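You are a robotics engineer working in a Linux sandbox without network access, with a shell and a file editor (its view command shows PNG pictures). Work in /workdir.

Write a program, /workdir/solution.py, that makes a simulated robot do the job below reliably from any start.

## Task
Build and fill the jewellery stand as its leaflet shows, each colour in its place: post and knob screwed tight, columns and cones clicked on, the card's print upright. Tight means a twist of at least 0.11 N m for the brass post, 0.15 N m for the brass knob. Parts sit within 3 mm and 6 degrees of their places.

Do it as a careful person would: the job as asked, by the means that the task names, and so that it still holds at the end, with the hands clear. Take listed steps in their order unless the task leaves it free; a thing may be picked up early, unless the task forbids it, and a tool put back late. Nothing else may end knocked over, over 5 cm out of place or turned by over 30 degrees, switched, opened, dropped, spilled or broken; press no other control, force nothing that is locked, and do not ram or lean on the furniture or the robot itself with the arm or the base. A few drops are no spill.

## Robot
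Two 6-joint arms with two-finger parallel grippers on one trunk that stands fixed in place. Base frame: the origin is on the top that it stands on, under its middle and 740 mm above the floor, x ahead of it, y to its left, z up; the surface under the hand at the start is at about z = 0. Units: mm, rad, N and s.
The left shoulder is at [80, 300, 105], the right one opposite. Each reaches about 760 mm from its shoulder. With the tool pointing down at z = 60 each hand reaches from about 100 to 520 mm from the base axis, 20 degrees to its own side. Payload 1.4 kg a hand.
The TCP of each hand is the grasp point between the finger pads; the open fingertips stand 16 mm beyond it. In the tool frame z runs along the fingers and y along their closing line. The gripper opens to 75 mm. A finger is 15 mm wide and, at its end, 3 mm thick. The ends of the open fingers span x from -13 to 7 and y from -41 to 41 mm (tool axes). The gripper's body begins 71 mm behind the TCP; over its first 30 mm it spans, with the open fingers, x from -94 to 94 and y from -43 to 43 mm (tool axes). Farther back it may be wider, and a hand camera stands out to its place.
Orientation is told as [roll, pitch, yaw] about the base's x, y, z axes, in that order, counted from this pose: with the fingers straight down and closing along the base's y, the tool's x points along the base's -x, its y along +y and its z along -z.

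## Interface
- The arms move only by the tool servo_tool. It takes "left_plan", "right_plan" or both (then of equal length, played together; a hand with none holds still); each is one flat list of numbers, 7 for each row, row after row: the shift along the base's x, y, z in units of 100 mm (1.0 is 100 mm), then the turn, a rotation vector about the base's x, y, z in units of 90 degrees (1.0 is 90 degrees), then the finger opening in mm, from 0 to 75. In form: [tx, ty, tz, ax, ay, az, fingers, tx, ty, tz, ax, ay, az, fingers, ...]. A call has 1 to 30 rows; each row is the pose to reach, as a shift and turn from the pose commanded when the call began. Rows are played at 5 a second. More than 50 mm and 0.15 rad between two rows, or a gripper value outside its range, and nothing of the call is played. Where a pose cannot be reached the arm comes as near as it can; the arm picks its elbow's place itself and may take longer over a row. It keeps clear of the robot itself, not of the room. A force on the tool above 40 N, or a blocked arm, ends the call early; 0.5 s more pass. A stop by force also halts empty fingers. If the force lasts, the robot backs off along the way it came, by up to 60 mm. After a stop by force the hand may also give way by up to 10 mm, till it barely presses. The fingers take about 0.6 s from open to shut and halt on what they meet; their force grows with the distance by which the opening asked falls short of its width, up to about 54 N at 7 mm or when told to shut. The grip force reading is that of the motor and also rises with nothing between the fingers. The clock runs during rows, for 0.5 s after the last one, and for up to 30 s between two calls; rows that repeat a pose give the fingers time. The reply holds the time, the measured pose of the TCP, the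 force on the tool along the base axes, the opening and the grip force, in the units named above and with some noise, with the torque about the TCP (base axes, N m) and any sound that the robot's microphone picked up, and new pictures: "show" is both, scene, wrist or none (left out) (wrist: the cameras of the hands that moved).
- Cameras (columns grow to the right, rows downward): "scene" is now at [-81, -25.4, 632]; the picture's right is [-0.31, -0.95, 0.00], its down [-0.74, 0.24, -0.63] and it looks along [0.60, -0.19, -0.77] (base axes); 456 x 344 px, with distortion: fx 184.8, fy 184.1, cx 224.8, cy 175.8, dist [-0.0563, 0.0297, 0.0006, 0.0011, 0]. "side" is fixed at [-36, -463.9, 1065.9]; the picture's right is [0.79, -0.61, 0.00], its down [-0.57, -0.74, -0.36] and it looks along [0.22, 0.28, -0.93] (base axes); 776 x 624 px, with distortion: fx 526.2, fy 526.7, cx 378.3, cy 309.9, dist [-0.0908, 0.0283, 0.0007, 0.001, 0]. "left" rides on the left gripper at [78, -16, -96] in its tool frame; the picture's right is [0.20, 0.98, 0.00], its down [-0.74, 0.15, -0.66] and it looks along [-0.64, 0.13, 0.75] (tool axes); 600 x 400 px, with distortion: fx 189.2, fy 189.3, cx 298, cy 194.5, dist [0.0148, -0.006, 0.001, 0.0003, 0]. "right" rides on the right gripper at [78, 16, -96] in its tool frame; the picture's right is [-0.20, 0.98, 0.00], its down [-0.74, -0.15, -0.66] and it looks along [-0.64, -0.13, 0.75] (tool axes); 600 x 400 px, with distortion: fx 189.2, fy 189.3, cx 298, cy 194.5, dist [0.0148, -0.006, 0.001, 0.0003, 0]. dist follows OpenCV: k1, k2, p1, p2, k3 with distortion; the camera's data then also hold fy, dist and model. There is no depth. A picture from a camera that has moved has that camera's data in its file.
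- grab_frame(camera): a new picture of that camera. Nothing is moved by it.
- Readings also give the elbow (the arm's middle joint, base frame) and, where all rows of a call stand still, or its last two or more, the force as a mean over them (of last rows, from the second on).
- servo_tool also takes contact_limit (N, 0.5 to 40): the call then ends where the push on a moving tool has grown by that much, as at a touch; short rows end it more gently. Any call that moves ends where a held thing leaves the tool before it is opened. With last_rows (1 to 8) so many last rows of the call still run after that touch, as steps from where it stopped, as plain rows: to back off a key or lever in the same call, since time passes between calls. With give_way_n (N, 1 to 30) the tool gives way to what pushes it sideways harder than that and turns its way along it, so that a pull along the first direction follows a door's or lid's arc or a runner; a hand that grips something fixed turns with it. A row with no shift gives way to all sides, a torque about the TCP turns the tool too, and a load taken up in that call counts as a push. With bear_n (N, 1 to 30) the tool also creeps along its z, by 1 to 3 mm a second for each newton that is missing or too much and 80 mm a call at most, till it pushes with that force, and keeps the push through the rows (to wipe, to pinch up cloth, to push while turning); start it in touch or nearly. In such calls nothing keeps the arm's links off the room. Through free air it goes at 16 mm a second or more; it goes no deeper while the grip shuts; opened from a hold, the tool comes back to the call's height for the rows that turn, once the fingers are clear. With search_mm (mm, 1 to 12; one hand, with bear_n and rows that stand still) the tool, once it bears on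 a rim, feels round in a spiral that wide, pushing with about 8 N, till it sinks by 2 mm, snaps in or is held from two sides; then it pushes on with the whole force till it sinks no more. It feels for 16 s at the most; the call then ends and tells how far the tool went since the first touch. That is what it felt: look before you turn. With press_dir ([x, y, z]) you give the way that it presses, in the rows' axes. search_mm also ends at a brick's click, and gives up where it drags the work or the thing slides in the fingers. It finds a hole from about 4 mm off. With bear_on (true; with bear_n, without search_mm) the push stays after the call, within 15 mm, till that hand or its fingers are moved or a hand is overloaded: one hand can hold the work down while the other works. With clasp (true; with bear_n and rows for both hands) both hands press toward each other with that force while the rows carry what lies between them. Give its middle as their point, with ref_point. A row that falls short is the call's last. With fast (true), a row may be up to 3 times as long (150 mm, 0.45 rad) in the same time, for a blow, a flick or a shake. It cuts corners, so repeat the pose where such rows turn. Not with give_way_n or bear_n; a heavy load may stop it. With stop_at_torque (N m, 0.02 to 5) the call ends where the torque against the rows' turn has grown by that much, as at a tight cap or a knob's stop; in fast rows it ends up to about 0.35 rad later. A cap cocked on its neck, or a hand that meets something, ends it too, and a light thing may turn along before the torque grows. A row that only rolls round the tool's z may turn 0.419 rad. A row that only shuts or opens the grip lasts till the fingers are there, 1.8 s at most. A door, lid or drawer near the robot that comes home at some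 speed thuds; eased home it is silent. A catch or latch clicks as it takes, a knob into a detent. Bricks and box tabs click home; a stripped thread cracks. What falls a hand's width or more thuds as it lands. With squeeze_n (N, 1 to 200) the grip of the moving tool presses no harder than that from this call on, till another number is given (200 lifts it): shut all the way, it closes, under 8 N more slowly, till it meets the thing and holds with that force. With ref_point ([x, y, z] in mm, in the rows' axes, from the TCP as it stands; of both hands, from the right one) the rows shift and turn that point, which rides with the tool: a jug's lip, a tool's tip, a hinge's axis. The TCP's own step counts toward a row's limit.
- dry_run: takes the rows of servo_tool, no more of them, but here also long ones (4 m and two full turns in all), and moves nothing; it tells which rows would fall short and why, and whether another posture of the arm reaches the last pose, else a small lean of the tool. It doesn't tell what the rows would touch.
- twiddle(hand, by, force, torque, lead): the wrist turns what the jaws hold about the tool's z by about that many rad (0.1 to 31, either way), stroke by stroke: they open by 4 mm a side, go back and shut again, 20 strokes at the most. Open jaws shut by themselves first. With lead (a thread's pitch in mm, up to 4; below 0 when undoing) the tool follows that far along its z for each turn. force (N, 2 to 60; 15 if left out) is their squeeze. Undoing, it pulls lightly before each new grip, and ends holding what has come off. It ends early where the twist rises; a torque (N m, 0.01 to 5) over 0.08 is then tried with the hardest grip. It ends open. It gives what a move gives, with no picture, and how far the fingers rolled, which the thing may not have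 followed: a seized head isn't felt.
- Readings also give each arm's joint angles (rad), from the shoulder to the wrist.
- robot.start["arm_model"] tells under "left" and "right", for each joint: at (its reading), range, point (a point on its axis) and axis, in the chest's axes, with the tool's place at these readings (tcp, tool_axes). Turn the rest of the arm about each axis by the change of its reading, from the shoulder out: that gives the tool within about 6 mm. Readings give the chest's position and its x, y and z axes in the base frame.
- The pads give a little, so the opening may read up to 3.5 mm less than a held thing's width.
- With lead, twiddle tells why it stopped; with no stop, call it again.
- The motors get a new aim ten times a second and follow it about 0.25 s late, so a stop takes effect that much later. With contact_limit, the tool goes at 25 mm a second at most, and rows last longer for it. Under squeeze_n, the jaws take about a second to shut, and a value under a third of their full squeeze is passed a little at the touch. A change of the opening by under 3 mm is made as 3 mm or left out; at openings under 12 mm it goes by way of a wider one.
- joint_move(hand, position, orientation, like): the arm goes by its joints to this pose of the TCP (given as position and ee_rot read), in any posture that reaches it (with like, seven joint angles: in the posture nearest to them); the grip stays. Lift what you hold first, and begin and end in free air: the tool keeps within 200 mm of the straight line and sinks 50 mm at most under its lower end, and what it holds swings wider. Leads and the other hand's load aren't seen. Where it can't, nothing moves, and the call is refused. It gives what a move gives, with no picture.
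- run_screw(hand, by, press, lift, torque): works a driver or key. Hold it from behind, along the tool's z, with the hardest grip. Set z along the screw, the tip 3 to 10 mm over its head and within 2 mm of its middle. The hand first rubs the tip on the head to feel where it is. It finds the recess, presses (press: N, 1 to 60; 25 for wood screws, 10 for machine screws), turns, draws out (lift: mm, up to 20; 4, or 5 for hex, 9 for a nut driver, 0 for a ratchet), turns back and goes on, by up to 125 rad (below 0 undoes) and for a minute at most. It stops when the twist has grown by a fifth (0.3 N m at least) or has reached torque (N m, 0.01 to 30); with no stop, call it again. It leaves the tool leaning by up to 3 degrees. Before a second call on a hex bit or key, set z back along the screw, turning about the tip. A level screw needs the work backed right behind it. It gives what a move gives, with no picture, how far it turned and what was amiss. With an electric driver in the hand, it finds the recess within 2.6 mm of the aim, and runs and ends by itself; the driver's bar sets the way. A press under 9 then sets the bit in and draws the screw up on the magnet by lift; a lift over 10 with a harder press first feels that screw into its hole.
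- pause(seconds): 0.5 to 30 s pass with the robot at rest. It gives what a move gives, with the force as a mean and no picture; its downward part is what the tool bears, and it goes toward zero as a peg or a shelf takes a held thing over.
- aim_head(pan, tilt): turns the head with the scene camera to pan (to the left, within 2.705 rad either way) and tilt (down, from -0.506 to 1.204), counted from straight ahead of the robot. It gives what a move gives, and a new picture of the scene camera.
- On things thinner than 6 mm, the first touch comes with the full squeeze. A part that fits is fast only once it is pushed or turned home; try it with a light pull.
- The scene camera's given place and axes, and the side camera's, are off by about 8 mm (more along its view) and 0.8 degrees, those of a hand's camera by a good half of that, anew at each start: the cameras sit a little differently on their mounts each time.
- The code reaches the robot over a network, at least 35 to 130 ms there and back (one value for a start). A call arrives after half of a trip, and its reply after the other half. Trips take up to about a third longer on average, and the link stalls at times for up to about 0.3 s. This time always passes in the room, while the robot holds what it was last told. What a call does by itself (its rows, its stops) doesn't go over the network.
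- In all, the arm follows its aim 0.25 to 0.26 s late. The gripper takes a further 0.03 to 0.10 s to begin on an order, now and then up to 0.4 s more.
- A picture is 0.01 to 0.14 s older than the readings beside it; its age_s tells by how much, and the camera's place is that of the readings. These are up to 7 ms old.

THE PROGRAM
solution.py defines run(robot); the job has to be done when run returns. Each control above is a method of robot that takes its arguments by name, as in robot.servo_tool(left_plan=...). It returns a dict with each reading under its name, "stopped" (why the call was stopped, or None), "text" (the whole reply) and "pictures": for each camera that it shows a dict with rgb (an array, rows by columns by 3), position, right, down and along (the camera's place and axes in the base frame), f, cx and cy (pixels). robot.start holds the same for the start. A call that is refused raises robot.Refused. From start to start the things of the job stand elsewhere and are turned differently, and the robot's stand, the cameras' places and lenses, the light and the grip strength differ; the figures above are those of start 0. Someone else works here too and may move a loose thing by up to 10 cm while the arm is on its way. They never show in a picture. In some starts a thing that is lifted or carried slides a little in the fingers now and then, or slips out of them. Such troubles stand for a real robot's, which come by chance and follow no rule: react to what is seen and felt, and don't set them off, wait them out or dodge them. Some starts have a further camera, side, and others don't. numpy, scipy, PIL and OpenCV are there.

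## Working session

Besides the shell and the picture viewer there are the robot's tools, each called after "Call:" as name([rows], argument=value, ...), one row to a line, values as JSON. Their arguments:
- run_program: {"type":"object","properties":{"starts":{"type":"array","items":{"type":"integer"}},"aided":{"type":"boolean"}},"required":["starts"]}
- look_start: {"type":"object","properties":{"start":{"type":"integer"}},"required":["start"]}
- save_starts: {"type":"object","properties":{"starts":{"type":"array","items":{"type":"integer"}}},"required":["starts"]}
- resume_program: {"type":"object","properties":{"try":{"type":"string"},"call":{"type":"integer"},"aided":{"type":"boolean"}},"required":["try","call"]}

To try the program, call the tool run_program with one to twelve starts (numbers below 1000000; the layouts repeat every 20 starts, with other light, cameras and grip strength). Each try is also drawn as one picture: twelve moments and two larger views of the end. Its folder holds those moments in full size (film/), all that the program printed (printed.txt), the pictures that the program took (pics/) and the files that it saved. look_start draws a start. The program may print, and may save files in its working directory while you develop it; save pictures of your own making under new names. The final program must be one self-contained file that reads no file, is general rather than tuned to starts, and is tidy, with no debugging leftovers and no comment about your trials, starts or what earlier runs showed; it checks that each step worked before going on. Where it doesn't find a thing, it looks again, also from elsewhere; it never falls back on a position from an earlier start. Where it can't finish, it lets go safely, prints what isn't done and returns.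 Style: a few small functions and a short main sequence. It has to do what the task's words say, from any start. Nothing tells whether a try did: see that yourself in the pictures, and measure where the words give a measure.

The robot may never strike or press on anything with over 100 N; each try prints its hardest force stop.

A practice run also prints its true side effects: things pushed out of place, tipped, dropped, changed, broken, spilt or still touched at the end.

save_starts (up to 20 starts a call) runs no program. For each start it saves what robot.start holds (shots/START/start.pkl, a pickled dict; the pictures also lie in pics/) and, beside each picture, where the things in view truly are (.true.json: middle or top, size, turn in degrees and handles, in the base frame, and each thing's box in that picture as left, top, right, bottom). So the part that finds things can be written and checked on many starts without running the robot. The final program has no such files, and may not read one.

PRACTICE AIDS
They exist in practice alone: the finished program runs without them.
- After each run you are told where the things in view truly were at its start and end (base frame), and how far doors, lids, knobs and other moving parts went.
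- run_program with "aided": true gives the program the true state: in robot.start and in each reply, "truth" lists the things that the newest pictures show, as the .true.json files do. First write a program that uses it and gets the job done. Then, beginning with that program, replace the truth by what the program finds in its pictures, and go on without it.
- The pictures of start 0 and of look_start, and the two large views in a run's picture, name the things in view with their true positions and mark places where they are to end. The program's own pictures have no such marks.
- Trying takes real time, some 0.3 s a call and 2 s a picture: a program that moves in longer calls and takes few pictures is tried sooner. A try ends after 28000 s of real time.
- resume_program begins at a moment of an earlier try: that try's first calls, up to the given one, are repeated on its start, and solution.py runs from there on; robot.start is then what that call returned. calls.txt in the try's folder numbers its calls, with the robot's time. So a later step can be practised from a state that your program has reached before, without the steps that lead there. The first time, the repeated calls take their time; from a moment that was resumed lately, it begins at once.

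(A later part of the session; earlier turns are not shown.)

```bash
cd /workdir; cat src/c_vision.py
```

```text
# ---------------------------------------------------------------- pictures

# tint: (hue, half width of its hues, least saturation)
HUES = {"brass": (38, 20, 0.3), "wood": (38, 20, 0.5), "red": (0, 14, 0.5), "yellow": (45, 16, 0.5), "green": (130, 30, 0.3),
        "blue": (220, 24, 0.35), "purple": (282, 28, 0.3), "pink": (342, 18, 0.33),
        "teal": (172, 30, 0.15)}
# Where shadows mislead, ratios tell more: the weights of the logarithms of red, green and blue, and the least that counts.
RATIOS = {"brass": (vec(0.9, 0.9, -1.8), 0.36), "teal": (vec(-4, 4, 0), -1.5), "mint": (vec(-9, 9, 0), -3)}

# One finger and the gripper's body as convex pieces, in the tool frame; y counts from the pad.
FINGER = [[(6, 0, 16), (6, 2.5, 16), (-8, 0, 14), (-8, 2.5, 14), (8, 0, -15), (8, 6.5, -15), (-30, 0, -15)],
          [(8, 0, -15), (8, 6.5, -15), (-30, 0, -15), (8, 0, -62), (8, 22, -52), (8, 23, -66),
           (-72, 0, -62), (-72, 23, -62)]]
# The mix of red, green and blue that rises most cleanly outward across the edge of a tint.
CHANNELS = {"brass": vec(-0.5, -0.2, 1), "wood": vec(0, 0, 1)}
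EDGE_NOISE = 0.7    # pixels by which single edge points scatter
HALO = 0.2          # pixels by which blur makes a whole thing look larger or smaller
BODY = list(itertools.product((7, -80), (-62, 62), (-60, -85)))


def ramp(x, low, high):
    return np.clip((x - low) / (high - low), 0, 1)


def sample(image, pixels):
    flat = np.ascontiguousarray(pixels.reshape(-1, 2), np.float32)
    padded = np.resize(flat, (-(-len(flat) // 1024) + 1, 1024, 2)) if len(flat) else np.zeros((1, 1, 2), "f")
    values = cv2.remap(image, padded, None, cv2.INTER_LINEAR, borderMode=cv2.BORDER_REPLICATE)
    return values.reshape((-1,) + image.shape[2:])[:len(flat)].reshape(pixels.shape[:-1] + image.shape[2:])


class View:
    """A picture, the pose of its camera, and which of its pixels the hand itself hides."""

    def __init__(self, picture, pose=None):
        given = np.array([picture["right"], picture["down"], picture["along"]]).T
        self.picture, self.pose = picture, pose or (np.array(picture["position"]), rot(rotvec(given)))
        self.rgb = picture["rgb"].astype(np.float32)
        self.free = np.zeros(self.rgb.shape[:2], np.float32)
        self.free[3:-3, 3:-3] = 1
        self.maps = {}

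    def pixels(self, local):
        """Pixels of points given in the camera's frame."""
        p = self.picture
        k1, k2, p1, p2 = p["dist"][:4]
        depth = np.maximum(local[..., 2], 1e-3)
        x, y = local[..., 0] / depth, local[..., 1] / depth
        r2 = np.minimum(x * x + y * y, 4.5)
        k = 1 + k1 * r2 + k2 * r2 * r2
        u = p["f"] * (x * k + 2 * p1 * x * y + p2 * (r2 + 2 * x * x)) + p["cx"]
        v = p["fy"] * (y * k + p1 * (r2 + 2 * y * y) + 2 * p2 * x * y) + p["cy"]
        return np.where(local[..., 2:] > 10, np.clip(np.stack([u, v], -1), -3000, 3000), -3000)

    def project(self, points, pose=None):
        position, axes = pose or self.pose
        return self.pixels((points - position) @ axes)

    def trace(self, points, normals):
        """Pixels of outline points, and the outline's outward directions there."""
        pixels = self.project(points)
        along = self.project(points + 0.1 * unit(np.cross(normals, points - self.pose[0]))) - pixels
        across = unit(along[:, ::-1] * [1, -1])
        outward = self.project(points + 0.1 * normals) - pixels
        return pixels, across * np.sign((across * outward).sum(1))[:, None]

    def hide_hand(self, mount, opening, margin):
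        pieces = [np.array(BODY, float)]
        pieces += [(np.array(piece) + [0, opening / 2, 0]) * [1, s, 1] for piece in FINGER for s in (1, -1)]
        hidden = np.zeros(self.free.shape, np.uint8)
        for piece in pieces:
            cv2.fillConvexPoly(hidden, cv2.convexHull(np.round(self.project(piece, mount)).astype(np.int32)), 1)
        disc = cv2.getStructuringElement(cv2.MORPH_ELLIPSE, (2 * margin + 1,) * 2)
        self.free[cv2.dilate(hidden, disc) > 0] = 0

    def balanced(self):
        """The smoothed picture with the colour cast of the grey surfaces taken out."""
        rgb = cv2.GaussianBlur(self.rgb, (0, 0), 0.6)
        high, low = rgb.max(2), rgb.min(2)
        grey = (high - low < 0.3 * high) & (high > 90) & (high < 235)
        cast = np.median(rgb[grey], 0) if grey.sum() > 500 else np.ones(3, np.float32)
        return rgb * (cast.mean() / cast)

    def likeness(self, tint):
        """A map that steps up by about 1 where a thing of this tint begins."""
        if tint not in self.maps:
            hue, saturation, value = cv2.split(cv2.cvtColor(self.balanced, cv2.COLOR_RGB2HSV))
            if tint in HUES:
                middle, width, least = HUES[tint]
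                off = np.abs((hue - middle + 180) % 360 - 180)
                like = ramp(-off, -width - 8, -width) * ramp(saturation, 0.6 * least, 1.2 * least) * ramp(value, 12, 28)
            elif tint == "mint":
                like = ramp(-saturation * (hue > 90), -0.5, -0.4)
            elif tint == "light":
                like = 4.0 * np.log(value + 15) - 3 * ramp(saturation, 0.3, 0.5)
            elif tint == "black":
                like = -2.0 * np.log(np.minimum(value, 125) + 8)
            else:
                like = -3.0 * np.log(value + 15)
            if tint in RATIOS:
                weights, least = RATIOS[tint]
                like = np.clip(np.log(self.balanced + 10) @ weights - max(least, 0), min(least, 0), 2 * like)
            self.maps[tint] = like.astype(np.float32)
        return self.maps[tint]

    def contrast(self, tint, pixels, outward, gap):
        """How well the picture shows an edge of this tint within gap pixels: from 0 to 1, 0 where hidden."""
        if (tint, gap) not in self.maps:
            self.maps[tint, gap] = cv2.GaussianBlur(self.likeness(tint), (0, 0), 0.4 * gap)
        like = self.maps[tint, gap]
        inner, outer = pixels - gap * outward, pixels + gap * outward
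        step = np.clip(sample(like, inner) - sample(like, outer), -0.3, 1)
        return step * sample(self.free, inner) * sample(self.free, outer)

    def edges(self, tint, pixels, outward, reach):
        """The nearest edges of this tint across an outline: their pixels, and weights from 0 to 1."""
        offsets = np.arange(-reach - 2, reach + 2.1, 0.5)
        line = pixels[:, None] + offsets[:, None] * outward[:, None]
        sideways = 0.8 * outward[:, None, ::-1] * [1, -1]
        rgb, like = (sum(sample(image, line + k * sideways) for k in (-1, 0, 1)) / 3
                     for image in (self.rgb, self.likeness(tint)))
        change = 0.6 * (rgb[:, 6:-2] - rgb[:, 2:-6]) + 0.4 * (rgb[:, 7:-1] - rgb[:, 1:-7])
        strength = change @ CHANNELS[tint] if tint in CHANNELS else np.linalg.norm(change, axis=2)
        step = np.minimum(np.maximum(like[:, :-8], like[:, 2:-6]) - like[:, 8:], 1)
        peak = np.zeros(strength.shape, bool)
        peak[:, 1:-1] = (strength[:, 1:-1] >= strength[:, :-2]) & (strength[:, 1:-1] > strength[:, 2:])
        offsets = offsets[4:-4]
        quality = peak * ramp(step, 0.15, 0.6) * ramp(strength, 3, 12)
        score = quality * np.sqrt(np.abs(strength)) * np.exp(-0.8 * (offsets / reach) ** 2)
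        rows, best = np.arange(len(pixels)), np.clip(score.argmax(1), 1, len(offsets) - 2)
        before, top, after = (strength[rows, best + k] for k in (-1, 0, 1))
        shift = offsets[best] + 0.25 * np.clip((after - before) / np.maximum(2 * top - before - after, 1e-6), -1, 1)
        found = pixels + shift[:, None] * outward
        return found, quality[rows, best] * (sample(self.free, found) > 0.9)


def open_outline(view, thing, others=(), step=1.5):
    """The part of a thing's outline that is in the picture, neither hidden nor set off against its own tint."""
    eye = view.pose[0]
    points, normals = thing.outline(eye, step)
    nearest, alike = np.full(len(points), np.inf), np.zeros(len(points), bool)
    for other in others:
        if other is not thing and other.may_hide(eye, thing):
            depth = other.depth(eye, points)
            alike[depth < nearest] = other.tint == thing.tint
            nearest = np.minimum(nearest, depth)
    keep = (sample(view.free, view.project(points)) > 0.9) & (nearest > 0.98) & ~alike
    return points[keep], normals[keep]


def spread(*sigmas):
    return np.diag(np.square(sigmas))


def seek(view, pieces, pose, doubt, gaps=(6, 4, 2.5, 1.5), trials=1200):
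    """Random search, within the covariance doubt, for the change of pose that shows the pieces best."""
    root, best, rng = np.linalg.cholesky(doubt), np.zeros(6), np.random.default_rng(0)
    for stage, gap in enumerate(gaps):
        now = nudged(pose, best)
        changes = rng.normal(size=(trials, 6)) @ root.T * 0.45 ** stage
        changes[0], score = 0, 0
        turns = about(2, changes[:, 5]) @ about(1, changes[:, 4]) @ about(0, changes[:, 3])
        for piece in pieces:
            points, normals = piece.carried(now).outline(view.pose[0], max(2, piece.shape.radius / 12))
            moved = (points - now[0]) @ turns.transpose(0, 2, 1) + now[0] + changes[:, None, :3]
            step = view.contrast(piece.tint, view.project(moved), view.trace(points, normals)[1], gap)
            score = score + step.sum(1) / np.sqrt(len(points) + 1)
        best = difference(nudged(now, changes[np.argmax(score)]), pose)
    return best


class Fit:
    """Lays the outlines of pieces, given in the frame pose, onto the edges of a picture.

    doubt is the covariance of pose. The result has the new pose, its change and its doubt, and for
    each piece how many of its points were open to view and how many of them match.
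    """

    def __init__(self, view, pieces, pose, doubt, others=(), reaches=(5, 3, 2), start=None):
        state = np.r_[np.zeros(6) if start is None else start, np.zeros(len(pieces))]
        prior = block_diag(np.linalg.inv(doubt), np.eye(len(pieces)) / HALO ** 2)
        for reach in reaches:
            self.pose = nudged(pose, state[:6])
            things, rows = [piece.carried(self.pose) for piece in pieces], []
            for thing in things:
                points, normals = open_outline(view, thing, things + list(others), thing.shape.step)
                pixels, outward = view.trace(points, normals)
                rows.append((points, outward) + view.edges(thing.tint, pixels, outward, reach))
            points, outward, found, weights = (np.concatenate(column) for column in zip(*rows))
            local = apply(inverse(self.pose), points)
            push = np.stack([((view.project(points + 0.01 * e) - view.project(points)) * outward).sum(1)
                             for e in EYE], 1) / 0.01
            counts = [len(row[0]) for row in rows]
            J = np.c_[push, np.cross(points - self.pose[0], push), np.repeat(np.eye(len(pieces)), counts, 0)]
            for _ in range(4):
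                miss = ((view.project(apply(self.pose, local)) - found) * outward).sum(1) + J[:, 6:] @ state[6:]
                w = weights / (1 + (4 * miss / reach) ** 2) / EDGE_NOISE ** 2
                posterior = np.linalg.inv(J.T @ (J * w[:, None]) + prior)
                state = state - posterior @ (J.T @ (w * miss) + prior @ state)
                self.change, self.doubt, self.pose = state[:6], posterior[:6, :6], nudged(pose, state[:6])
        self.halo = state[6:] #D
        matches = np.split((np.abs(miss) < 0.9) & (weights > 0.3), np.cumsum(counts)[:-1])
        self.open, self.matched = np.array(counts), np.array([m.sum() for m in matches])
        self.share = self.matched.sum() / max(self.open.sum(), 1)
        pixels_a_point = pieces[0].shape.step * view.picture["f"] / np.linalg.norm(self.pose[0] - view.pose[0])
        self.evidence = (self.matched.sum() - 0.5 * self.open.sum()) * pixels_a_point


def locate(view, pieces, pose, doubt, others=()):
    """The best of fits that begin at the pose, where a search around it ends, and nearer and farther than those."""
    fit = Fit(view, pieces, pose, doubt, others)
    ray = np.r_[unit(pose[0] - view.pose[0]), 0, 0, 0]
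    ray /= np.sqrt(ray @ np.linalg.solve(doubt, ray))
    for shift in (None, 1.2, -1.2):
        if fit.share < 0.9:
            start = seek(view, pieces, pose, doubt) if shift is None else fit.change + shift * ray
            other = Fit(view, pieces, pose, doubt, others, start=start, reaches=(5, 3, 2) if shift is None else (2, 2, 2))
            fit = other if other.matched.sum() > 1.04 * fit.matched.sum() + 2 else fit
    return fit


def share_in_view(view, thing, others):
    return len(open_outline(view, thing, others)[0]) / max(len(thing.outline(view.pose[0])[0]), 1)


def scan(view, thing, low, high, yaws=(0,), count=4):
    """The likeliest poses of a thing that stands between two corners on the table."""
    fine = float(np.clip(thing.shape.radius / 9, 2.5, 8))
    offsets = np.array([(x, y, 0) for x in np.arange(-7.5, 8) * fine for y in np.arange(-7.5, 8) * fine])
    found, like, eye = [], view.likeness(thing.tint), view.pose[0]
    for x, y in itertools.product(*(np.arange(a + 8 * fine, b + 8 * fine, 16 * fine) for a, b in zip(low, high))):
        middle = vec(x, y, thing.pose[0][2])
        pixels = view.project(middle + offsets * 1.3 + UP * thing.shape.height / 2)
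        free = sample(view.free, pixels) > 0.9
        if free.mean() < 0.2 or np.linalg.norm(middle - eye) > 2.5 * eye[2] + 100:
            continue
        if thing.tint in HUES and sample(like, pixels[free]).max() < 0.3:
            continue
        for yaw in yaws:
            pose = (middle, about(2, yaw) @ thing.pose[1])
            points, normals = thing.at(pose).outline(eye, max(3, thing.shape.radius / 7))
            steps = view.contrast(thing.tint, view.project(points + offsets[:, None]), view.trace(points, normals)[1], 1.6)
            scores = steps.mean(1)
            found.append((scores.max(), (middle + offsets[scores.argmax()], pose[1])))
    best = []
    for score, pose in sorted(found, key=lambda f: -f[0]):
        if score > 0.12 and all(np.linalg.norm(pose[0] - other[0]) > thing.shape.radius / 2 for other in best):
            best.append(pose)
    return best[:count]
```

```bash
cd /workdir; cat src/d_arm.py src/e_plan.py
```

```text
# ---------------------------------------------------------------- the arms

JOINT_RANGE = np.array([(-2.5, 2.5), (-1.536, 2.06), (0.035, 3.054), (-1.536, 1.536), (-1.536, 1.536), (-2.06, 2.06)])
STIFFNESS = vec(80, 80, 80, 10, 10, 10) * 1000    # of the joints, in N mm a rad
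YIELD = 1.0    # mm by which the readings go on at a touch
UPPER_ARM, FOREARM, FOREARM_ANGLE = 264.0, np.hypot(60, 245), np.arctan2(60, 245)
WRIST, TCP = 74.0, vec(44, 0, 166.2)
# An arm's errors: offset and play of each joint, sag of three joints, shift and turn of the tool.
ARM_ERRORS = np.r_[[0] * 6, -0.0027, 0, 0, -0.001, -0.0015, -0.003, [0] * 9]
ARM_DOUBT = np.r_[[0.025] * 6, 0.001, 0.0015, 0.0015, 0.002, 0.002, 0.004, 0.006, 0.006, 0.015, [1.5] * 3, [0.005] * 3]


def forward(q):
    """Pose of the TCP from the arm's foot, for one set of joint angles or an array of them."""
    q1, q2, q3, q4, q5, q6 = np.moveaxis(q, -1, 0)
    links = [(UPPER_ARM, q2), (FOREARM, q2 + q3 - FOREARM_ANGLE), (WRIST, q2 + q3 + q4)]
    out, up = 20 + sum(n * np.sin(a) for n, a in links), 105 + sum(n * np.cos(a) for n, a in links)
    R = about(2, q1) @ about(1, q2 + q3 + q4) @ about(0, q5) @ about(2, q6)
    return np.stack([out * np.cos(q1), out * np.sin(q1), up], -1) + R @ TCP, R


def backward(position, R):
    """Joint angles for a pose from the arm's foot, or for an array of poses; nan where it is too far."""
    x, y, z = np.moveaxis(position - R @ TCP, -1, 0)
    q1 = np.arctan2(y, x)
    M = about(2, -q1) @ R
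    pitch = np.arctan2(M[..., 0, 2], M[..., 2, 2]) % (2 * np.pi)
    out, up = np.hypot(x, y) - 20 - WRIST * np.sin(pitch), z - 105 - WRIST * np.cos(pitch)
    cosine = (out ** 2 + up ** 2 - UPPER_ARM ** 2 - FOREARM ** 2) / (2 * UPPER_ARM * FOREARM)
    bend = np.arccos(np.where(np.abs(cosine) < 1, cosine, np.nan))
    q2 = np.arctan2(out, up) - np.arctan2(FOREARM * np.sin(bend), UPPER_ARM + FOREARM * np.cos(bend))
    q3 = bend + FOREARM_ANGLE
    q5, q6 = -np.arcsin(np.clip(M[..., 1, 2], -1, 1)), np.arctan2(M[..., 1, 0], M[..., 1, 1])
    return np.stack([q1, q2, q3, pitch - q2 - q3, q5, q6], -1)


def leeway(q):
    """How far joint angles are from the nearest limit or a stretched elbow; below 0 where out of reach."""
    room = np.minimum(q - JOINT_RANGE[:, 0], JOINT_RANGE[:, 1] - q).min(-1)
    return np.nan_to_num(np.minimum(room, (q[..., 2] - FOREARM_ANGLE - 0.3) / 3), nan=-1)


def friction(q):
    """How far each joint stays behind its aim."""
    return vec(6.5, 7 + 0.03 * np.hypot(*forward(q)[0][:2]), 14, 10, 8.5, 8) / 1000


def joint_errors(q, sense, errors):
    """What is to be added to the readings q; sense tells which way each joint last moved."""
    elbow, forearm, hand = (np.sin(q[..., 1:n].sum(-1)) for n in (2, 3, 4))
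    zero = 0 * elbow
    sag = np.stack([zero, errors[12] * (elbow + forearm - 1), errors[13] * (forearm - 1), errors[14] * hand, zero, zero], -1)
    return errors[:6] + errors[6:12] * sense + sag


def spaced(aims, pace, count=None):
    """Aims along the way through these, at most pace mm and a small turn apart; or so many of them."""
    fine = np.vstack([aims[0]] + [np.linspace(a, b, 25)[1:] for a, b in zip(aims, aims[1:])])
    positions, axes = forward(fine)
    turns = np.linalg.norm(np.diff(axes, axis=0), axis=(1, 2)) / np.sqrt(2)
    length = np.cumsum(np.maximum(np.linalg.norm(np.diff(positions, axis=0), axis=1) / pace, turns / 0.125) + 1e-9)
    marks = np.linspace(0, length[-1], 1 + (count or 1 + int(length[-1])))[1:]
    return list(np.array([np.interp(marks, np.r_[0, length], joint) for joint in fine.T]).T)


class Arm:
    """One arm: where it truly is, and moves that allow for its errors and its friction."""

    def __init__(self, robot, side):
        self.robot, self.side = robot, side
        self.foot = vec(60, 300 if side == "left" else -300, 0)
        self.errors, self.opening, self.clicks = ARM_ERRORS, 75, 0
        self.held = self.gripped = None    # the thing in the tool frame: as last seen, and as it was taken
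        self.note(robot.start)
        self.aim, self.bias = self.q.copy(), np.zeros(6)
        self.mount = compose(inverse(self.read_pose), View(robot.start["pictures"][side]).pose)

    def note(self, reply):
        roll, pitch, yaw = reply[self.side + "_ee_rot"]
        R = about(2, yaw) @ about(1, pitch) @ about(0, roll) @ about(1, np.pi)
        self.read_pose = (np.array(reply[self.side + "_position"], float), R)
        self.q = backward(self.read_pose[0] - self.foot, R)
        self.width, self.reply = reply[self.side + "_grip_width"], reply
        self.clicks += "snap" in reply["text"]
        return reply

    @property
    def sense(self):
        return np.clip((self.aim - self.bias - self.q) / 0.008, -1, 1)

    def pose_at(self, q, sense=0.0, errors=None):
        """The tool's true pose at these readings."""
        errors = self.errors if errors is None else errors
        position, R = forward(q + joint_errors(q, sense, errors))
        return self.foot + position + R @ errors[15:18], R @ rot(errors[18:])

    @property
    def pose(self):
        return self.pose_at(self.q, self.sense)

    @property
    def angles(self):
        """The readings without the joints' play."""
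        return self.q + self.errors[6:12] * self.sense

    def joints_for(self, pose):
        """The angles at which the tool truly has this pose, or these poses."""
        R = pose[1] @ rot(self.errors[18:]).T
        q = backward(pose[0] - self.foot - R @ self.errors[15:18], R)
        return q - joint_errors(q, 0, self.errors)

    def plan(self, aims):
        steps = [difference(forward(aim), forward(self.aim)) for aim in aims]
        rows = [np.r_[step[:3] / 100, step[3:] / (np.pi / 2), self.opening] for step in steps]
        return {self.side + "_plan": np.concatenate(rows).tolist()}

    def can_go(self, corners, beyond):
        """Whether the robot finds this way, and then these readings, within reach and clear of itself."""
        aims = spaced([self.aim] + corners, 40, 30 - len(beyond)) + list(beyond)
        return not np.isnan(aims).any() and "short" not in self.robot.dry_run(**self.plan(aims))["text"]

    def send(self, aims, pace=40.0, rest=1, **options):
        """Plays these aims of the joints as rows, at pace mm a row at most."""
        rows = spaced([self.aim] + aims, pace) + [aims[-1]] * rest
        while rows:
            now, rows = rows[:30], rows[30:]
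            wanted = {key: value for key, value in options.items() if key != "show" or not rows}
            reply = self.note(self.robot.servo_tool(**self.plan(now), **wanted))
            self.aim = now[-1]
            if reply["stopped"] or "out of reach" in reply["text"]:
                say("  STOP", brief(reply, self.side)) #D
                self.forget_aim()
                if "torque" in str(reply["stopped"]):
                    break
                if reply["stopped"] or len(rows) > rest or np.abs(aims[-1] - self.q).max() > 0.08:
                    raise Trouble(reply["stopped"] or "the arm fell short")
                break
        return reply

    def forget_aim(self):
        """After the robot has changed the aim by itself, puts the aim where the arm is."""
        position, orientation, like = (self.reply[self.side + key] for key in ("_position", "_ee_rot", "_joint angles"))
        self.aim = self.q
        with contextlib.suppress(self.robot.Refused):
            self.note(self.robot.joint_move(hand=self.side, position=position, orientation=orientation, like=like))

    def follow(self, path, touch=False, **options):
        """Goes through these readings, each joint's aim ahead by its friction; in free air it learns what is left."""
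        aims, at, way = [self.aim], self.angles, np.zeros(6)
        start = np.array([self.aim, self.q]) #D
        for q in path:
            moves = np.abs(q - at) > 0.002
            way, at = np.where(moves, np.sign(q - at), way), np.where(moves, q, at)
            aims.append(np.where(moves, q + self.bias + way * (friction(q) - self.errors[6:12]), aims[-1]))
        reply = self.send(aims[1:], **options)
        pickle.dump((self.side, touch, self.aim is aims[-1], start, np.array(path[-2:]), way, at, aims[-1], self.q, self.angles, self.bias, options.get("pace", 40), self.held.name if self.held else ""), open("moves.pkl", "ab")) #D
        if not touch and self.aim is aims[-1]:
            self.bias = np.clip(self.bias + 0.6 * np.abs(way) * (at - self.angles), -0.03, 0.03)
        return reply

    def line(self, pose, step=8.0):
        """Readings along the straight way to a pose."""
        change = difference(pose, self.pose)
        count = 1 + int(max(np.linalg.norm(change[:3]) / step, np.linalg.norm(change[3:]) / 0.08))
        poses = [nudged(self.pose, change * k / count) for k in range(1, count + 1)]
        path = self.joints_for(stacked(poses))
        if leeway(path).min() < -0.02:
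            raise Trouble("a pose is out of reach")
        return path

    def slide(self, pose, **options):
        return self.follow(self.line(pose), **options)

    def miss(self, pose, point=(0, 0, 0)):
        """How far a point of the tool is from where it would be at this pose."""
        return apply(self.pose, point) - apply(pose, point)

    def settle(self, pose, point=(0, 0, 0), within=0.9):
        """Corrects the tool's place till a point of it is where it would be at this pose."""
        for i in range(5):
            if np.linalg.norm(self.miss(pose, point) * [1, 1, 0.5]) < within:
                break
            self.slide(pose)
        say("  settled", i, self.miss(pose, point), self.bias * 1000) #D

    def sink(self, pose, heights, point=(0, 0, 0), give=4.0):
        """Lowers a point of the tool through these heights above a pose, till it is held up by more than give mm.

        Returns the height at which it touches.
        """
        reached = np.inf
        for height in heights:
            self.slide(lifted(pose, height), pace=5, touch=True)
            before, reached = reached, self.miss(pose, point)[2]
            say("    sink %.1f %.1f" % (height, reached), self.reply[self.side + "_force"]) #D
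            if reached > max(before - 1, height + give):
                break
        return reached + YIELD

    def straining(self, q, point=(0, 0, 0), force=0.0, torque=0.0):
        """The aim that, at these readings, presses a point of the tool down (N) and twists it clockwise (N m)."""
        def work(change):
            moved = forward(q + change)
            return -force * apply(moved, point)[2] - 1000 * torque * difference(moved, forward(q))[5]

        return q + self.bias + slopes(work, 6) / STIFFNESS

    def exert(self, q, **load):
        return self.send([self.straining(q, **load)], pace=6, rest=3)

    def relax(self, **options):
        return self.send([self.q + self.bias], **options)

    def grip(self, opening, **options):
        self.opening = opening
        return self.send([self.aim], rest=3, **options)

    def balls(self, opening=None):
        """Balls (x, y, z, radius) that stand for the hand and what it holds, in the tool frame."""
        balls = [(x, y, -81, 10) for x in np.linspace(-84, -3, 5) for y in (-33, 0, 33)]
        balls += [(x, y, -97, 20) for x in (-74, -44, -13) for y in (-23, 23)]
        balls += [(-44, 0, z, 38) for z in (-125, -165, -205)] + [(30, 0, -108, 16), (78, self.mount[0][1], -103, 25)]
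        for z, count in ((14, 2), (5, 3), (-6, 4), (-18, 5), (-31, 5), (-44, 6), (-57, 6)):
            r = np.interp(-z, (-16, 15, 52), (2.5, 6.5, 22)) / 2
            y = (self.opening if opening is None else opening) / 2 + r
            balls += [(x, s * y, z, r) for x in np.linspace(7 - r, 1.1 * z - 25.6 + r, count) for s in (1, -1)]
        return np.array(balls, float)

    def view(self):
        """The hand camera's picture in the last reply, or a new one."""
        pictures = self.reply["pictures"] or self.robot.grab_frame(camera=self.side)["pictures"]
        view = View(pictures[self.side], compose(self.pose, self.mount))
        view.hide_hand(self.mount, self.width, 4)
        view.arm, view.q, view.sense = self, self.q, self.sense
        return view

    def camera_at(self, view, errors=None):
        return compose(self.pose_at(view.q, view.sense, errors), self.mount)

    def fit_mount(self, views):
        """Finds where the camera sits on the hand from how the open fingers show in these views."""
        jaws, doubt = [Thing("jaws", Jaws(self.width), "dark")], spread(3, 3, 3, 0.005, 0.005, 0.005)
        bare = [View(view.picture, self.mount) for view in views]
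        start = np.median([seek(view, jaws, ORIGIN, doubt, (3, 2, 1.5)) for view in bare], 0)
        fits = [Fit(view, jaws, ORIGIN, doubt, reaches=(3, 2, 2), start=start) for view in bare]
        change = np.average([fit.change for fit in fits], 0, [fit.share ** 4 + 1e-9 for fit in fits])
        self.mount = compose(inverse(nudged(ORIGIN, change)), self.mount)
        for view in views:
            view.hide_hand(self.mount, self.width, 4)


class Gauge:
    """A Kalman filter over the base's place and the errors of both arms, fed with the hand cameras' pictures."""

    def __init__(self, arms):
        self.arms, self.base = arms, None
        self.doubt = spread(0, 0, 0, *ARM_DOUBT, *ARM_DOUBT)

    def guess_base(self, pose):
        self.base, self.doubt[:3], self.doubt[:, :3] = pose, 0, 0
        self.doubt[:3, :3] = spread(15, 15, 0.03)

    def changed(self, change):
        base = nudged(self.base, vec(change[0], change[1], 0, 0, 0, change[2]))
        return base, {arm: arm.errors + part for arm, part in zip(self.arms, np.split(change[3:], 2))}

    def measure(self, view, pieces, others=(), landmark=None):
        """Fits the base in a view, or else pieces that stand about at the pose landmark, and learns from it.

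        Returns their pose as this view shows it, or None.
        """
        arm, pose = view.arm, landmark or self.base
        camera = view.pose = arm.camera_at(view)

        def apparent(change):
            base, errors = self.changed(change[6:])
            true = nudged(arm.camera_at(view, errors[arm]), change[:6])
            return difference(compose(compose(camera, inverse(true)), landmark or base), pose)

        self.doubt[:3, :3] += spread(0.3, 0.3, 0.0015)
        shake, H = np.split(slopes(apparent, 6 + len(self.doubt)), [6], axis=1)
        doubt = H @ self.doubt @ H.T + shake @ spread(0.7, 0.7, 0.7, 0.003, 0.003, 0.003) @ shake.T
        if landmark:
            doubt += spread(3, 3, 3, 0.05, 0.05, 0.05)
        fit = Fit(view, pieces, pose, doubt, others) if np.trace(doubt[:3, :3]) < 5 ** 2 else None
        if not fit or fit.share < 0.6:
            other = Fit(view, pieces, pose, doubt, others, start=seek(view, pieces, pose, doubt))
            fit = fit if fit and other.matched.sum() < 1.1 * fit.matched.sum() else other
        say("  gauge", pieces[0].name, self.convincing(fit, doubt), fit.matched.sum(), fit.open.sum(), fit.change * SC) #D
        if not self.convincing(fit, doubt):
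            keep("gauge", view, pieces=pieces, pose=pose, doubt=doubt, others=others) #D
            return None
        gain = self.doubt @ H.T @ np.linalg.inv(doubt)
        self.doubt = self.doubt - gain @ (doubt - fit.doubt) @ gain.T
        self.base, errors = self.changed(gain @ fit.change)
        for each in self.arms:
            each.errors = errors[each]
        view.pose = arm.camera_at(view)
        return compose(compose(view.pose, inverse(camera)), fit.pose)

    @staticmethod
    def convincing(fit, doubt):
        """Whether enough of the first piece and of the others match; an unlikely change has to match better."""
        if fit.matched[0] < 18 or (len(fit.matched) > 1 and fit.matched[1:].sum() < 25):
            return False
        surprise = fit.change @ np.linalg.solve(doubt, fit.change)
        return surprise < 60 and fit.share > (0.3 if surprise < 20 and np.trace(doubt[:3, :3]) < 5 ** 2 else 0.45)


# ---------------------------------------------------------------- ways through the air

def clearance(poses, balls, things, floor=0.0):
    """For each pose, the least gap between the balls that it carries and the things or the table; 40 at most."""
    centres = poses[0][:, None] + balls[:, :3] @ poses[1].transpose(0, 2, 1)
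    radii = np.broadcast_to(balls[:, 3], centres.shape[:2])
    gaps = np.minimum(centres[..., 2] - radii - floor, 40)
    for thing in things:
        size = np.hypot(thing.shape.radius, thing.shape.height / 2) + 40 + radii
        near = ((centres - apply(thing.pose, UP * thing.shape.height / 2)) ** 2).sum(-1) < size ** 2
        if near.any():
            gaps[near] = np.minimum(gaps[near], thing.distance(centres[near]) - radii[near])
    return gaps.min(1)


def raised(arm, pose, height):
    """Readings for the pose lifted to a height; it leans out and draws in as much as that takes."""
    out, radius = unit(level(pose[0] - arm.foot)), np.linalg.norm(level(pose[0] - arm.foot))
    options = sorted(itertools.product(np.arange(0, 1.2, 0.07), np.linspace(0, 1, 6)), key=sum)
    poses = [(arm.foot + out * max(radius + pull * (260 - radius), 190) + UP * max(pose[0][2], height),
              rot(-tilt * np.cross(UP, out)) @ pose[1]) for tilt, pull in options]
    q = arm.joints_for(stacked(poses))
    return q[np.argmax(np.minimum(leeway(q), 0.06))]


def route(arm, goal, things, ceiling):
    """The corners of a low way to the goal that passes over the ceiling, and how much room it lacks among the things."""
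    balls = np.vstack([arm.balls(), arm.held.balls]) if arm.held else arm.balls()
    best = None, np.inf
    for height in ceiling + balls[:, 2].max() + np.arange(0, 250, 40):
        corners = [raised(arm, pose, height) for pose in (arm.pose, goal) if pose[0][2] < height]
        corners = [arm.q] + corners + [arm.joints_for(goal)]
        if np.isnan(corners).any():
            continue
        poses = arm.pose_at(np.array([arm.q] + spaced(corners, 8)))
        gaps = clearance(poses, balls, things)
        gone = np.r_[0, np.cumsum(np.linalg.norm(np.diff(poses[0], axis=0), axis=1))]
        wanted = np.minimum(np.minimum(gaps[0] + 0.15 * gone, gaps[-1] + 0.15 * (gone[-1] - gone)), 25)
        lack = (wanted - gaps).max() + 1000 * (gaps.min() < 0.3 * min(gaps[0], gaps[-1]) - 2)
        if lack < best[1] - 2:
            best = corners[1:], lack
        if lack < 2:
            break
    return best


def viewpoints(arm, target, things, turn, lean, height):
    """Free tool poses with the target in clear view of the camera, those most like the one described first."""
    options = np.array(list(itertools.product(np.arange(-4, 5) * 0.3, np.arange(-4, 5) * 0.13, np.arange(-3, 4) * 25)))
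    options = options[np.argsort(((options / [0.6, 0.2, 50]) ** 2).sum(1))] + [turn, lean, height]
    yaws, leans, heights = options[:, 0] + np.arctan2(*(target - arm.foot)[1::-1]), options[:, 1], options[:, 2]
    back = (heights - target[2]) * np.tan(np.minimum(leans, 0.9) + 0.33)
    R = hand_axes(yaws, leans)
    positions = np.c_[target[0] - back * np.cos(yaws), target[1] - back * np.sin(yaws), heights] - R @ arm.mount[0]
    usable = leeway(arm.joints_for((positions, R))) > 0.06
    balls = np.vstack([arm.balls(), arm.held.balls]) if arm.held else arm.balls()
    return (pose for pose in zip(positions[usable], R[usable]) if clearance(stacked([pose]), balls, things)[0] > 25)


def stance_costs(arm, poses, rise, opening, things):
    """What speaks against each of these tool poses when it is come to from rise above; 100 rules it out."""
    poses = stacked(poses)
    low, high = (arm.joints_for(over(poses, height)) for height in (0, rise))
    room = np.minimum(leeway(low), leeway(high))
    gaps = np.min([clearance(over(poses, height), arm.balls(opening), things, -100)
                   for height in np.linspace(0, rise, 4)], 0)
    return (0.5 * np.nan_to_num(low[:, 5]) ** 2 + 0.03 * np.maximum(18 - gaps, 0) ** 2 + 100 * (gaps < 1)
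            + 30 * np.maximum(0.14 - room, 0) + 100 * (room < 0.04))


def ranked(poses, costs):
    return [poses[i] for i in np.argsort(costs) if costs[i] < 100]
```

```bash
cd /workdir; cat src/f_cell.py src/g_hand.py
```

```text
# ---------------------------------------------------------------- the workplace

TABLE = (vec(40, -750), vec(660, 380))
LOOKOUTS = [vec(x, y, 0) for y in (-630, -460, -280, -100, 60, 220) for x in (170, 340, 510)]
# Looks for calibration, as turn, lean and height of the camera.
ROUND_THE_BASE = [(0, 0.3, 300), (-0.9, 0.15, 250), (-1.4, 0.35, 230), (0, 0, 240), (1.4, 0.35, 230), (0.8, 0.15, 250)]
ROUND_THE_BANGLES = [(0, 0.3, 320), (-0.9, 0.3, 260), (0.9, 0.3, 260), (0, 0.15, 220)]


def robot_parts():
    parts = [Thing("mast", Lathe([(45, 0), (45, 50), (25, 50), (25, 600)]), "black")]
    for y in (300, -300):
        parts += [Thing("plate", Block(72, 200, 0, 8), None, (60, y, 0)),
                  Thing("shoulder", Lathe([(42, 0), (42, 130)]), "black", (60, y, 0))]
    return parts


class Cell:
    """What is known of the table: the base with what is built on it, the loose parts and the fixtures."""

    def __init__(self, robot):
        self.robot, self.left, self.right = robot, Arm(robot, "left"), Arm(robot, "right")
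        self.built, self.loose, self.fixtures = bare_base(), kit(), robot_parts()
        self.gauge, self.arm = Gauge([self.right, self.left]), self.left
        self.hover = 0.0    # the height from which the working hand has come down

    def things(self, without=None):
        stand = [piece.carried(self.gauge.base) for piece in self.built] if self.gauge.base else []
        return stand + [thing for part in self.loose if part is not without for thing in part.things()] + self.fixtures

    def part_at(self, piece):
        """The loose part that was last seen about the place of this piece of the stand, if any."""
        spot = apply(self.gauge.base, piece.pose[0])
        return next((part for part in self.loose if part.piece(piece.name) and part.pose
                     and np.linalg.norm(level(part.pose[0] - spot)) < 15), None)

    def take(self, part, piece):
        part.pieces.remove(piece)
        if not part.pieces:
            self.loose.remove(part)

    def give_back(self, arm, dropped=False):
        """Counts the part that an arm held as loose again: where it stands, or about where it has fallen."""
        position, R = arm.held.carried(arm.pose).pose
        part = Part(arm.held.at(ORIGIN), pose=(level(position) if dropped else position, about(2, yaw_of(R))))
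        part.handled, part.dropped, arm.held = True, dropped, None
        self.loose.insert(0, part)
        return part

    # ------------------------------------------------------------ moving

    def arm_for(self, spot):
        return self.left if spot[1] > 0 and np.linalg.norm(spot - self.right.foot) > 450 else self.right

    def use(self, arm):
        """Makes this arm the working one; the other goes out of its way."""
        if arm is not self.arm:
            self.park()
        self.arm = arm

    def park(self):
        yaw = 0.3 if self.arm is self.left else -1.0
        self.reach([(self.arm.foot + about(2, yaw) @ vec(260, 0, 215), hand_axes(yaw, 0.5))])

    def way_to(self, stance, rise, force):
        """The corners of a way to rise above a tool pose, and what speaks against it; 100 rules it out.

        There has to be room to go down from there and to press with this force, if possible with some to spare.
        """
        arm = self.arm
        near = [thing.top for part in self.loose for thing in part.things()
                if min(np.linalg.norm(thing.pose[0] - pose[0]) for pose in (stance, arm.pose)) < 280]
        corners, lack = route(arm, over(stance, rise), self.things(), max(near, default=0) + 12)
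        for spare in (6, 0) if lack < 100 else ():
            inward = stance[0] - spare * unit(level(stance[0] - arm.foot)), stance[1]
            beyond = list(arm.joints_for(stacked([over(inward, rise), inward])))
            beyond += [arm.straining(beyond[-1], arm.held.pose[0], force)] if force else []
            if arm.can_go(corners, beyond):
                return corners, max(lack, 0) + 3 * (6 - spare)
        return None, 100

    def reach(self, stances, rise=0.0, force=0.0, **options):
        """Travels to rise above the first of these tool poses that is open to the robot, and returns that pose."""
        ways, self.hover = [], 0.0
        for stance in itertools.islice(stances, 200):
            ways.append((stance, *self.way_to(stance, rise, force)))
            if ways[-1][2] < 8 or sum(way[2] < 100 for way in ways) > 25:
                break
        stance, corners, cost = min(ways, key=lambda way: way[2] // 4, default=(None, None, 100))
        if cost >= 100:
            raise Trouble("the arm finds no way")
        say("  reach", [w[0] is stance for w in ways].index(True), "lack %.0f" % cost, stance[0], "yaw %.2f lean %.2f" % heading(stance[1]), "top %.0f" % forward(np.array(corners))[0][:, 2].max()) #D
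        self.arm.follow(corners, **options)
        self.hover = stance[0][2] + rise
        return stance

    def withdraw(self, **options):
        """Lifts the hand back to the height from which it came down."""
        pose = self.arm.pose
        self.arm.slide(over(pose, max(self.hover - pose[0][2], 0)), pace=10, **options)

    def look(self, arm, spot, turn=0.0, lean=0.15, height=280.0):
        self.use(arm)
        self.reach(viewpoints(arm, spot, self.things(), turn, lean, height), show="wrist")
        return arm.view()

    # ------------------------------------------------------------ the base

    def guess_base(self):
        """Finds the base roughly with the head's camera, and returns that view."""
        view = View(self.robot.grab_frame(camera="scene")["pictures"]["scene"])
        poses = scan(view, self.built[0], *TABLE, np.radians(np.arange(-138, -41, 6)))
        fits = [Fit(view, self.built, pose, spread(10, 10, 1e-3, 1e-5, 1e-5, 0.08)) for pose in poses]
        if not fits:
            raise Trouble("the base is not in sight")
        self.gauge.guess_base(max(fits, key=lambda fit: fit.matched.sum()).pose)
        return view

    def find_leaflet(self, view):
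        leaflet = Thing("leaflet", LEAFLET, "light", (0, 0, 137), about(2, -np.pi / 2) @ about(0, np.pi / 3))
        poses = scan(view, leaflet, vec(450, -500), vec(800, 100), np.radians([-9, -6, -3, 0, 3, 6, 9]), 2)
        fits = [Fit(view, [leaflet.at(ORIGIN)], pose, spread(10, 10, 3, 0.01, 0.02, 0.05)) for pose in poses]
        self.fixtures += [leaflet.at(fit.pose) for fit in fits if fit.share > 0.6][:1]

    def sight_base(self, view, others=()):
        """The base's pose as the view shows it, judged by the pieces that have no play."""
        firm = [piece for piece in self.built if piece.shape not in (DISH, KNOB, BANGLE, RING, CARD)]
        cover = [piece.carried(self.gauge.base) for piece in self.built if piece not in firm]
        return self.gauge.measure(view, firm, cover + list(others))

    def check_base(self):
        """Makes sure of the base's place, and finds it anew if it has been moved."""
        for turn in (0, 0.7, -0.7):
            if self.sight_base(self.look(self.right, self.gauge.base[0], turn, 0.3, 320)):
                return
            self.park()
            self.guess_base()
        raise Trouble("the base is not in sight")

    # ------------------------------------------------------------ the loose parts

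    def survey(self):
        """Calibrates the right arm on the base and the left one on the bangles, and finds the loose parts."""
        for arm in (self.right, self.left):
            arm.follow([raised(arm, arm.pose, 200)])
        self.find_leaflet(self.guess_base())
        unseen = Thing("unseen parts", Block(640, 1160, 0, 90), None, (360, -200, 0))
        self.fixtures.append(unseen)
        try:
            views = [self.look(self.right, self.gauge.base[0], *angle) for angle in ROUND_THE_BASE]
            views += [self.look(self.right, vec(x, y, 0), height=320)
                      for x, y in ((170, -430), (300, -630), (480, -480), (320, 20))]
        finally:
            self.fixtures.remove(unseen)
        self.right.fit_mount(views)
        if sum(bool(self.sight_base(view)) for view in views[:len(ROUND_THE_BASE)]) < 4:
            raise Trouble("the right arm could not be calibrated")
        self.search(views)
        bangles = [part for part in self.loose if part.found and part.pieces[0].shape is BANGLE]
        views = [self.look(self.left, vec(320, 50, 0), *angle) for angle in ROUND_THE_BANGLES]
        views += [self.look(self.left, vec(x, y, 0), height=300) for x, y in ((180, 120), (450, 180))]
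        self.left.fit_mount(views)
        for view, part in itertools.product(views, bangles):
            self.gauge.measure(view, part.pieces, self.things(part), part.pose)
        self.search(views)

    def sightings(self, view, part):
        """Fits of a part at the places where the view seems to show it."""
        first, others = part.pieces[0], self.things(part)
        yaws = np.radians(np.arange(0, 360, 10)) if isinstance(first.shape, Block) else np.zeros(1)
        for floor in (0, TOP) if part.dropped else (0,):
            for pose, turn in itertools.product(scan(view, first.at(lifted(ORIGIN, floor)), *TABLE, yaws[:18]), yaws[::18]):
                pose = pose[0], about(2, turn) @ pose[1]
                fit = Fit(view, part.pieces, pose, spread(4, 4, 1, 0.004, 0.004, 0.08), others)
                refuted = sum(np.linalg.norm(fit.pose[0] - phantom) < 20 for phantom in part.phantoms) > 1
                crowded = min(thing.distance(fit.pose[0] + UP * 4) for thing in others) < min(first.shape.radius, 35) - 8
                if fit.share > 0.55 and not (refuted or crowded) and share_in_view(view, first.at(fit.pose), others) > 0.4:
                    yield fit

    def search(self, views):
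        """Looks in these views for every part whose place is unknown."""
        for view in views:
            view.pose = view.arm.camera_at(view)
            keep("search", view, things=self.things()) #D
        for part in self.loose:
            if not part.found:
                fits = [fit for view in views for fit in self.sightings(view, part)]
                if fits:
                    part.pose, part.found = max(fits, key=lambda fit: fit.evidence).pose, True
                    say("  found", part.pieces[0].name, part.pose[0], [(round(f.evidence), round(f.share, 2), round(np.linalg.norm(f.pose[0] - part.pose[0]))) for f in sorted(fits, key=lambda f: -f.evidence)[:4]]) #D

    def sight(self, view, part, doubt):
        """Corrects a part's pose, known within doubt mm, from a view; tells whether the part was there."""
        tilt = 0.05 if part.dropped else 0.004
        fit = locate(view, part.pieces, part.pose, spread(doubt, doubt, min(doubt, 3), tilt, tilt, doubt / 200), self.things(part))
        if doubt < 10 or fit.share < 0.4: say("  sight", part.pieces[0].name, fit.matched, fit.open, fit.change * SC) #D
        if doubt < 10 or fit.share < 0.4: keep("sight", view, pieces=part.pieces, pose=part.pose, doubt=doubt, others=self.things(part)) #D
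        if fit.share < 0.4:
            part.lose()
        else:
            part.pose = fit.pose
        return part.found

    def review(self, view):
        """Brings the loose parts up to date from a view."""
        for part in self.loose:
            if part.found and np.linalg.norm(part.pose[0] - view.pose[0]) < 430:
                if share_in_view(view, part.things()[0], self.things(part)) > 0.6:
                    self.sight(view, part, 10)
        if not all(part.found for part in self.loose):
            self.search([view])

    def find(self, name):
        """A loose part with a piece of this name, just seen by the arm that is to take it."""
        parts = [part for part in self.loose if part.piece(name)]
        last = next((part.pose for part in parts if part.pose), self.arm.pose)[0]
        spots = sorted(LOOKOUTS, key=lambda spot: np.linalg.norm(spot - last))
        for turn, lookout in itertools.product((0, 0.8), [level(last)] + spots):
            for _ in range(3):
                part = next((part for part in parts if part.found), None)
                spot = part.piece(name).carried(part.pose).pose[0] if part else lookout
                self.review(self.look(self.arm_for(spot), spot, turn))
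                if part and part.found and np.linalg.norm(part.piece(name).carried(part.pose).pose[0] - spot) < 25:
                    return part
                if not part and not any(part.found for part in parts):
                    break
        for part in parts:
            part.phantoms.clear()
        raise Trouble(f"the {name} is not to be found")


# ---------------------------------------------------------------- taking and letting go

class Grip:
    """How a kind of part is held.

    The pads meet it at this height, where it is width thick, and the fingertips go depth below that.
    The fingers come to it with this opening.
    """

    def __init__(self, height, depth, width, opening):
        self.height, self.depth, self.width, self.opening = height, depth, width, opening

    def tool(self, foot, yaw, lean):
        """The tool's pose on a part that stands at foot; higher, if the fingers' heel would meet the table."""
        R = hand_axes(yaw, lean)
        pad = UP * (16 - (self.depth - 6 * abs(np.sin(lean))) / np.cos(lean))
        return foot + UP * max(self.height, 7 + (R @ (pad - HEEL))[2]) - R @ pad, R


HEEL = vec(-94, 0, -61)
GRIPS = {POST: Grip(87.5, 14, 21.3, 50), DISH: Grip(10, 8, 72, 75), KNOB: Grip(24, 13, 25, 45),
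         COLUMN: Grip(50, 16, 49.4, 75), BANGLE: Grip(8, 6.5, 70, 75), CONE: Grip(22, 8.5, 13.4, 40),
         RING: Grip(5, 3.8, 23, 42), CARD: Grip(36, 10, 3, 24)}
LEANS = np.arange(-9, 8) * 0.1
BEST_LEAN = 0.2    # puts the fingertips straight under the wrist, so that pressing does not bend it


def yaws_for(thing):
    return yaw_of(thing.pose[1]) + vec(0, np.pi) if thing.shape is CARD else np.radians(np.arange(0, 360, 15))


def rise_over(thing):
    """How far the hand has to be above its grip on a thing for the fingertips to be level with the top."""
    grip = GRIPS[thing.shape]
    return thing.shape.height - grip.height + grip.depth


def costs_on(cell, arm, thing, poses, rise):
    """The stance costs of tool poses on a thing; the thing and what it rests on are no obstacles."""
    obstacles = [other for other in cell.things() if other.distance(thing.pose[0]) > 5]
    return stance_costs(arm, poses, rise, GRIPS[thing.shape].opening, obstacles)


def grips_on(cell, arm, thing, rise):
    """All tool poses that grip a standing thing, and their costs by lean and yaw."""
    grip = GRIPS[thing.shape]
    poses = [grip.tool(thing.pose[0], yaw, lean) for lean in LEANS for yaw in yaws_for(thing)]
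    costs = costs_on(cell, arm, thing, poses, rise).reshape(len(LEANS), -1)
    return poses, costs + (3 * np.abs(LEANS - BEST_LEAN) + 100 * (LEANS < -0.65) * (grip.height < 15))[:, None]


def tool_for(held, seat, yaw):
    """The tool pose, heading about along yaw, that stands the held part upright on a seat."""
    axis = held.pose[1][:, 2]
    R = hand_axes(yaw, np.arctan2(-axis[0], -axis[2]))
    R = rot(np.cross(R @ axis, seat[1][:, 2])) @ R
    if held.shape is CARD:
        R = about(2, wrap(2 * (yaw_of(seat[1]) - yaw_of(R @ held.pose[1]))) / 2) @ R
    return seat[0] - R @ held.pose[0], R


def ways_to_stand(cell, seat, rise):
    """The tool poses that stand the held part on a seat, the best first."""
    thing = cell.arm.held.at(seat)
    poses = [tool_for(cell.arm.held, seat, yaw) for yaw in yaws_for(thing)]
    return ranked(poses, costs_on(cell, cell.arm, thing, poses, rise))


def sight_held(cell, view):
    """Finds how the part sits in the hand, and whether it has slid."""
    arm = view.arm
    tool = compose(view.pose, inverse(arm.mount))
    axes = np.kron(np.eye(2), tool[1])
    near, far = (axes @ spread(1.5 * k, 0.5, 1.5 * k, 0.012, 0.03 * k, 0.012) @ axes.T for k in (1, 3))
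    fit, wide = Fit(view, [arm.gripped], tool, near, cell.things()), locate(view, [arm.gripped], tool, far, cell.things())
    slid = wide.share > max(0.6, fit.share + 0.15) and wide.matched[0] > fit.matched[0] + 8
    keep("held", view, pieces=[arm.gripped], pose=tool, doubt=near, others=cell.things()) #D
    say("  held", fit.matched, fit.open, axes.T @ fit.change * SC, "SLID" * int(slid), wide.matched, axes.T @ wide.change * SC, "w", arm.width) #D
    if slid or fit.matched[0] > 10:
        arm.held = arm.gripped.carried(compose(inverse(tool), (wide if slid else fit).pose))
    if slid:
        arm.gripped = arm.held


def close_in(cell, part, piece, stance):
    """Goes by sight to just above the grip on a piece, and returns that grip."""
    arm, grip, (yaw, lean) = cell.arm, GRIPS[piece.shape], heading(stance[1])
    for doubt in (6, 2):
        if not cell.sight(arm.view(), part, doubt):
            raise Trouble(f"the {piece.name} is not where it was")
        foot, R = piece.carried(part.pose).pose
        if piece.shape is CARD:
            yaw += wrap(2 * (yaw_of(R) - yaw)) / 2
        stance = grip.tool(foot, yaw, lean)
        arm.slide(over(stance, rise_over(piece) + 4), pace=10, show="wrist" if doubt > 2 else "none")
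    arm.settle(over(stance, rise_over(piece) + 4), within=float(np.clip((grip.opening - grip.width) / 6, 0.6, 1.2)))
    return stance


def go_down(arm, part, piece, stance, on_floor):
    """Lowers the open fingers round a piece. Beside a flat one they feel for the floor, which corrects its place."""
    grip = GRIPS[piece.shape]
    if on_floor and grip.height < 15:
        felt = arm.sink(stance, np.arange(rise_over(piece), -20, -3)) + grip.height - grip.depth
        say("  floor %.1f" % felt) #D
        if felt > 10:
            raise Trouble(f"the fingers do not get down beside the {piece.name}")
        ray = apply(stance, arm.mount[0]) - part.pose[0]
        stance, part.pose = ((pose[0] + felt * ray / ray[2], pose[1]) for pose in (stance, part.pose))
    else:
        arm.slide(stance, pace=6, touch=True)
    if arm.miss(stance)[2] < grip.depth:
        arm.settle(stance, within=2)
    say("  down", arm.miss(stance) @ stance[1], brief(arm.reply, arm.side)) #D
    if arm.miss(stance)[2] > 4:
        raise Trouble(f"the fingers do not get down beside the {piece.name}")


def pick(cell, step):
    """Takes up the part for a step, if possible with a grip that also suits its place."""
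    part = cell.find(step.piece.name)
    arm, piece = cell.arm, part.piece(step.piece.name)
    thing, grip = piece.carried(part.pose), GRIPS[piece.shape]
    on_place = part is cell.part_at(step.piece)
    rise = max(rise_over(thing) + 10, step.rise * on_place)
    poses, costs = grips_on(cell, arm, thing, rise)
    if arm is cell.right:
        later = grips_on(cell, arm, step.piece.carried(cell.gauge.base), step.rise)[1]
        costs += np.minimum(later.min(1, keepdims=True), 30)
    say("pick", piece.name, arm.side, thing.pose[0], "cost %.1f" % costs.min(), "t%.0f" % arm.reply["time"]) #D
    if costs.min() >= 100:
        part.lose()
    arm.opening = grip.opening
    stance = close_in(cell, part, piece, cell.reach(ranked(poses, costs.ravel()), rise, show="wrist"))
    go_down(arm, part, piece, stance, not on_place)
    position = apply(inverse(arm.pose), piece.carried(part.pose).pose[0]) * [1, 0, 1]
    taken = piece.at((position, hand_axes(0, heading(arm.pose[1])[1]).T))
    arm.grip(0, squeeze_n=200)
    say("  shut", brief(arm.reply, arm.side)) #D
    if not max(grip.width - 4.5, 0.8) < arm.width < grip.width + 2:
        arm.grip(grip.opening)
        raise Trouble(f"the fingers have not got the {piece.name}")
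    arm.held = arm.gripped = taken
    cell.take(part, piece)
    cell.withdraw(show="wrist")
    sight_held(cell, arm.view())


def lower(arm, stance, top, bottom):
    """Lowers the held part, in small steps near these two heights above a pose. Returns the height at which it touches."""
    heights = [height for height in np.arange(top - 3, bottom - 10, -3.0) if not bottom + 8 < height < top - 13]
    return arm.sink(stance, heights, arm.held.pose[0], 2.5 if arm.held.shape is POST else 3.5)


def let_go(cell):
    """Opens the hand on a part that stands, and lifts it clear."""
    arm = cell.arm
    arm.relax()
    part = cell.give_back(arm)
    arm.grip(GRIPS[part.pieces[0].shape].opening)
    cell.withdraw(show="wrist")


def set_aside(cell):
    """Stands the held part on a free spot of the table that is handy for the right arm."""
    arm, things = cell.arm, cell.things()
    spots = np.array(list(itertools.product(np.arange(80, 460, 15), np.arange(-600, 120, 15), [0.0])))
    gaps = np.min([thing.distance(spots + UP * 5) for thing in things], 0) - arm.held.shape.radius
    strain = sum(np.abs(np.linalg.norm(spots - each.foot, axis=1) - 290) ** 2 for each in {arm, cell.right}) / 100
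    costs = strain + 4 * np.maximum(45 - gaps, 0) + np.linalg.norm(spots - arm.pose[0], axis=1) / 10 + 1e4 * (gaps < 12)
    seats = [(spot, about(2, np.arctan2(*(spot - arm.foot)[1::-1]))) for spot in ranked(spots, costs / 100)]
    say("aside", arm.held.name, arm.side, seats[0][0], "gap %.0f" % gaps[np.argmin(costs)]) #D
    stance = cell.reach((pose for seat in seats for pose in ways_to_stand(cell, seat, 25)[:3]), 25, show="wrist")
    sight_held(cell, arm.view())
    yaw = heading(stance[1])[0]
    stance = tool_for(arm.held, (level(apply(stance, arm.held.pose[0])), about(2, yaw)), yaw)
    arm.sink(stance, np.arange(11, -17, -3), arm.held.pose[0])
    let_go(cell)
```

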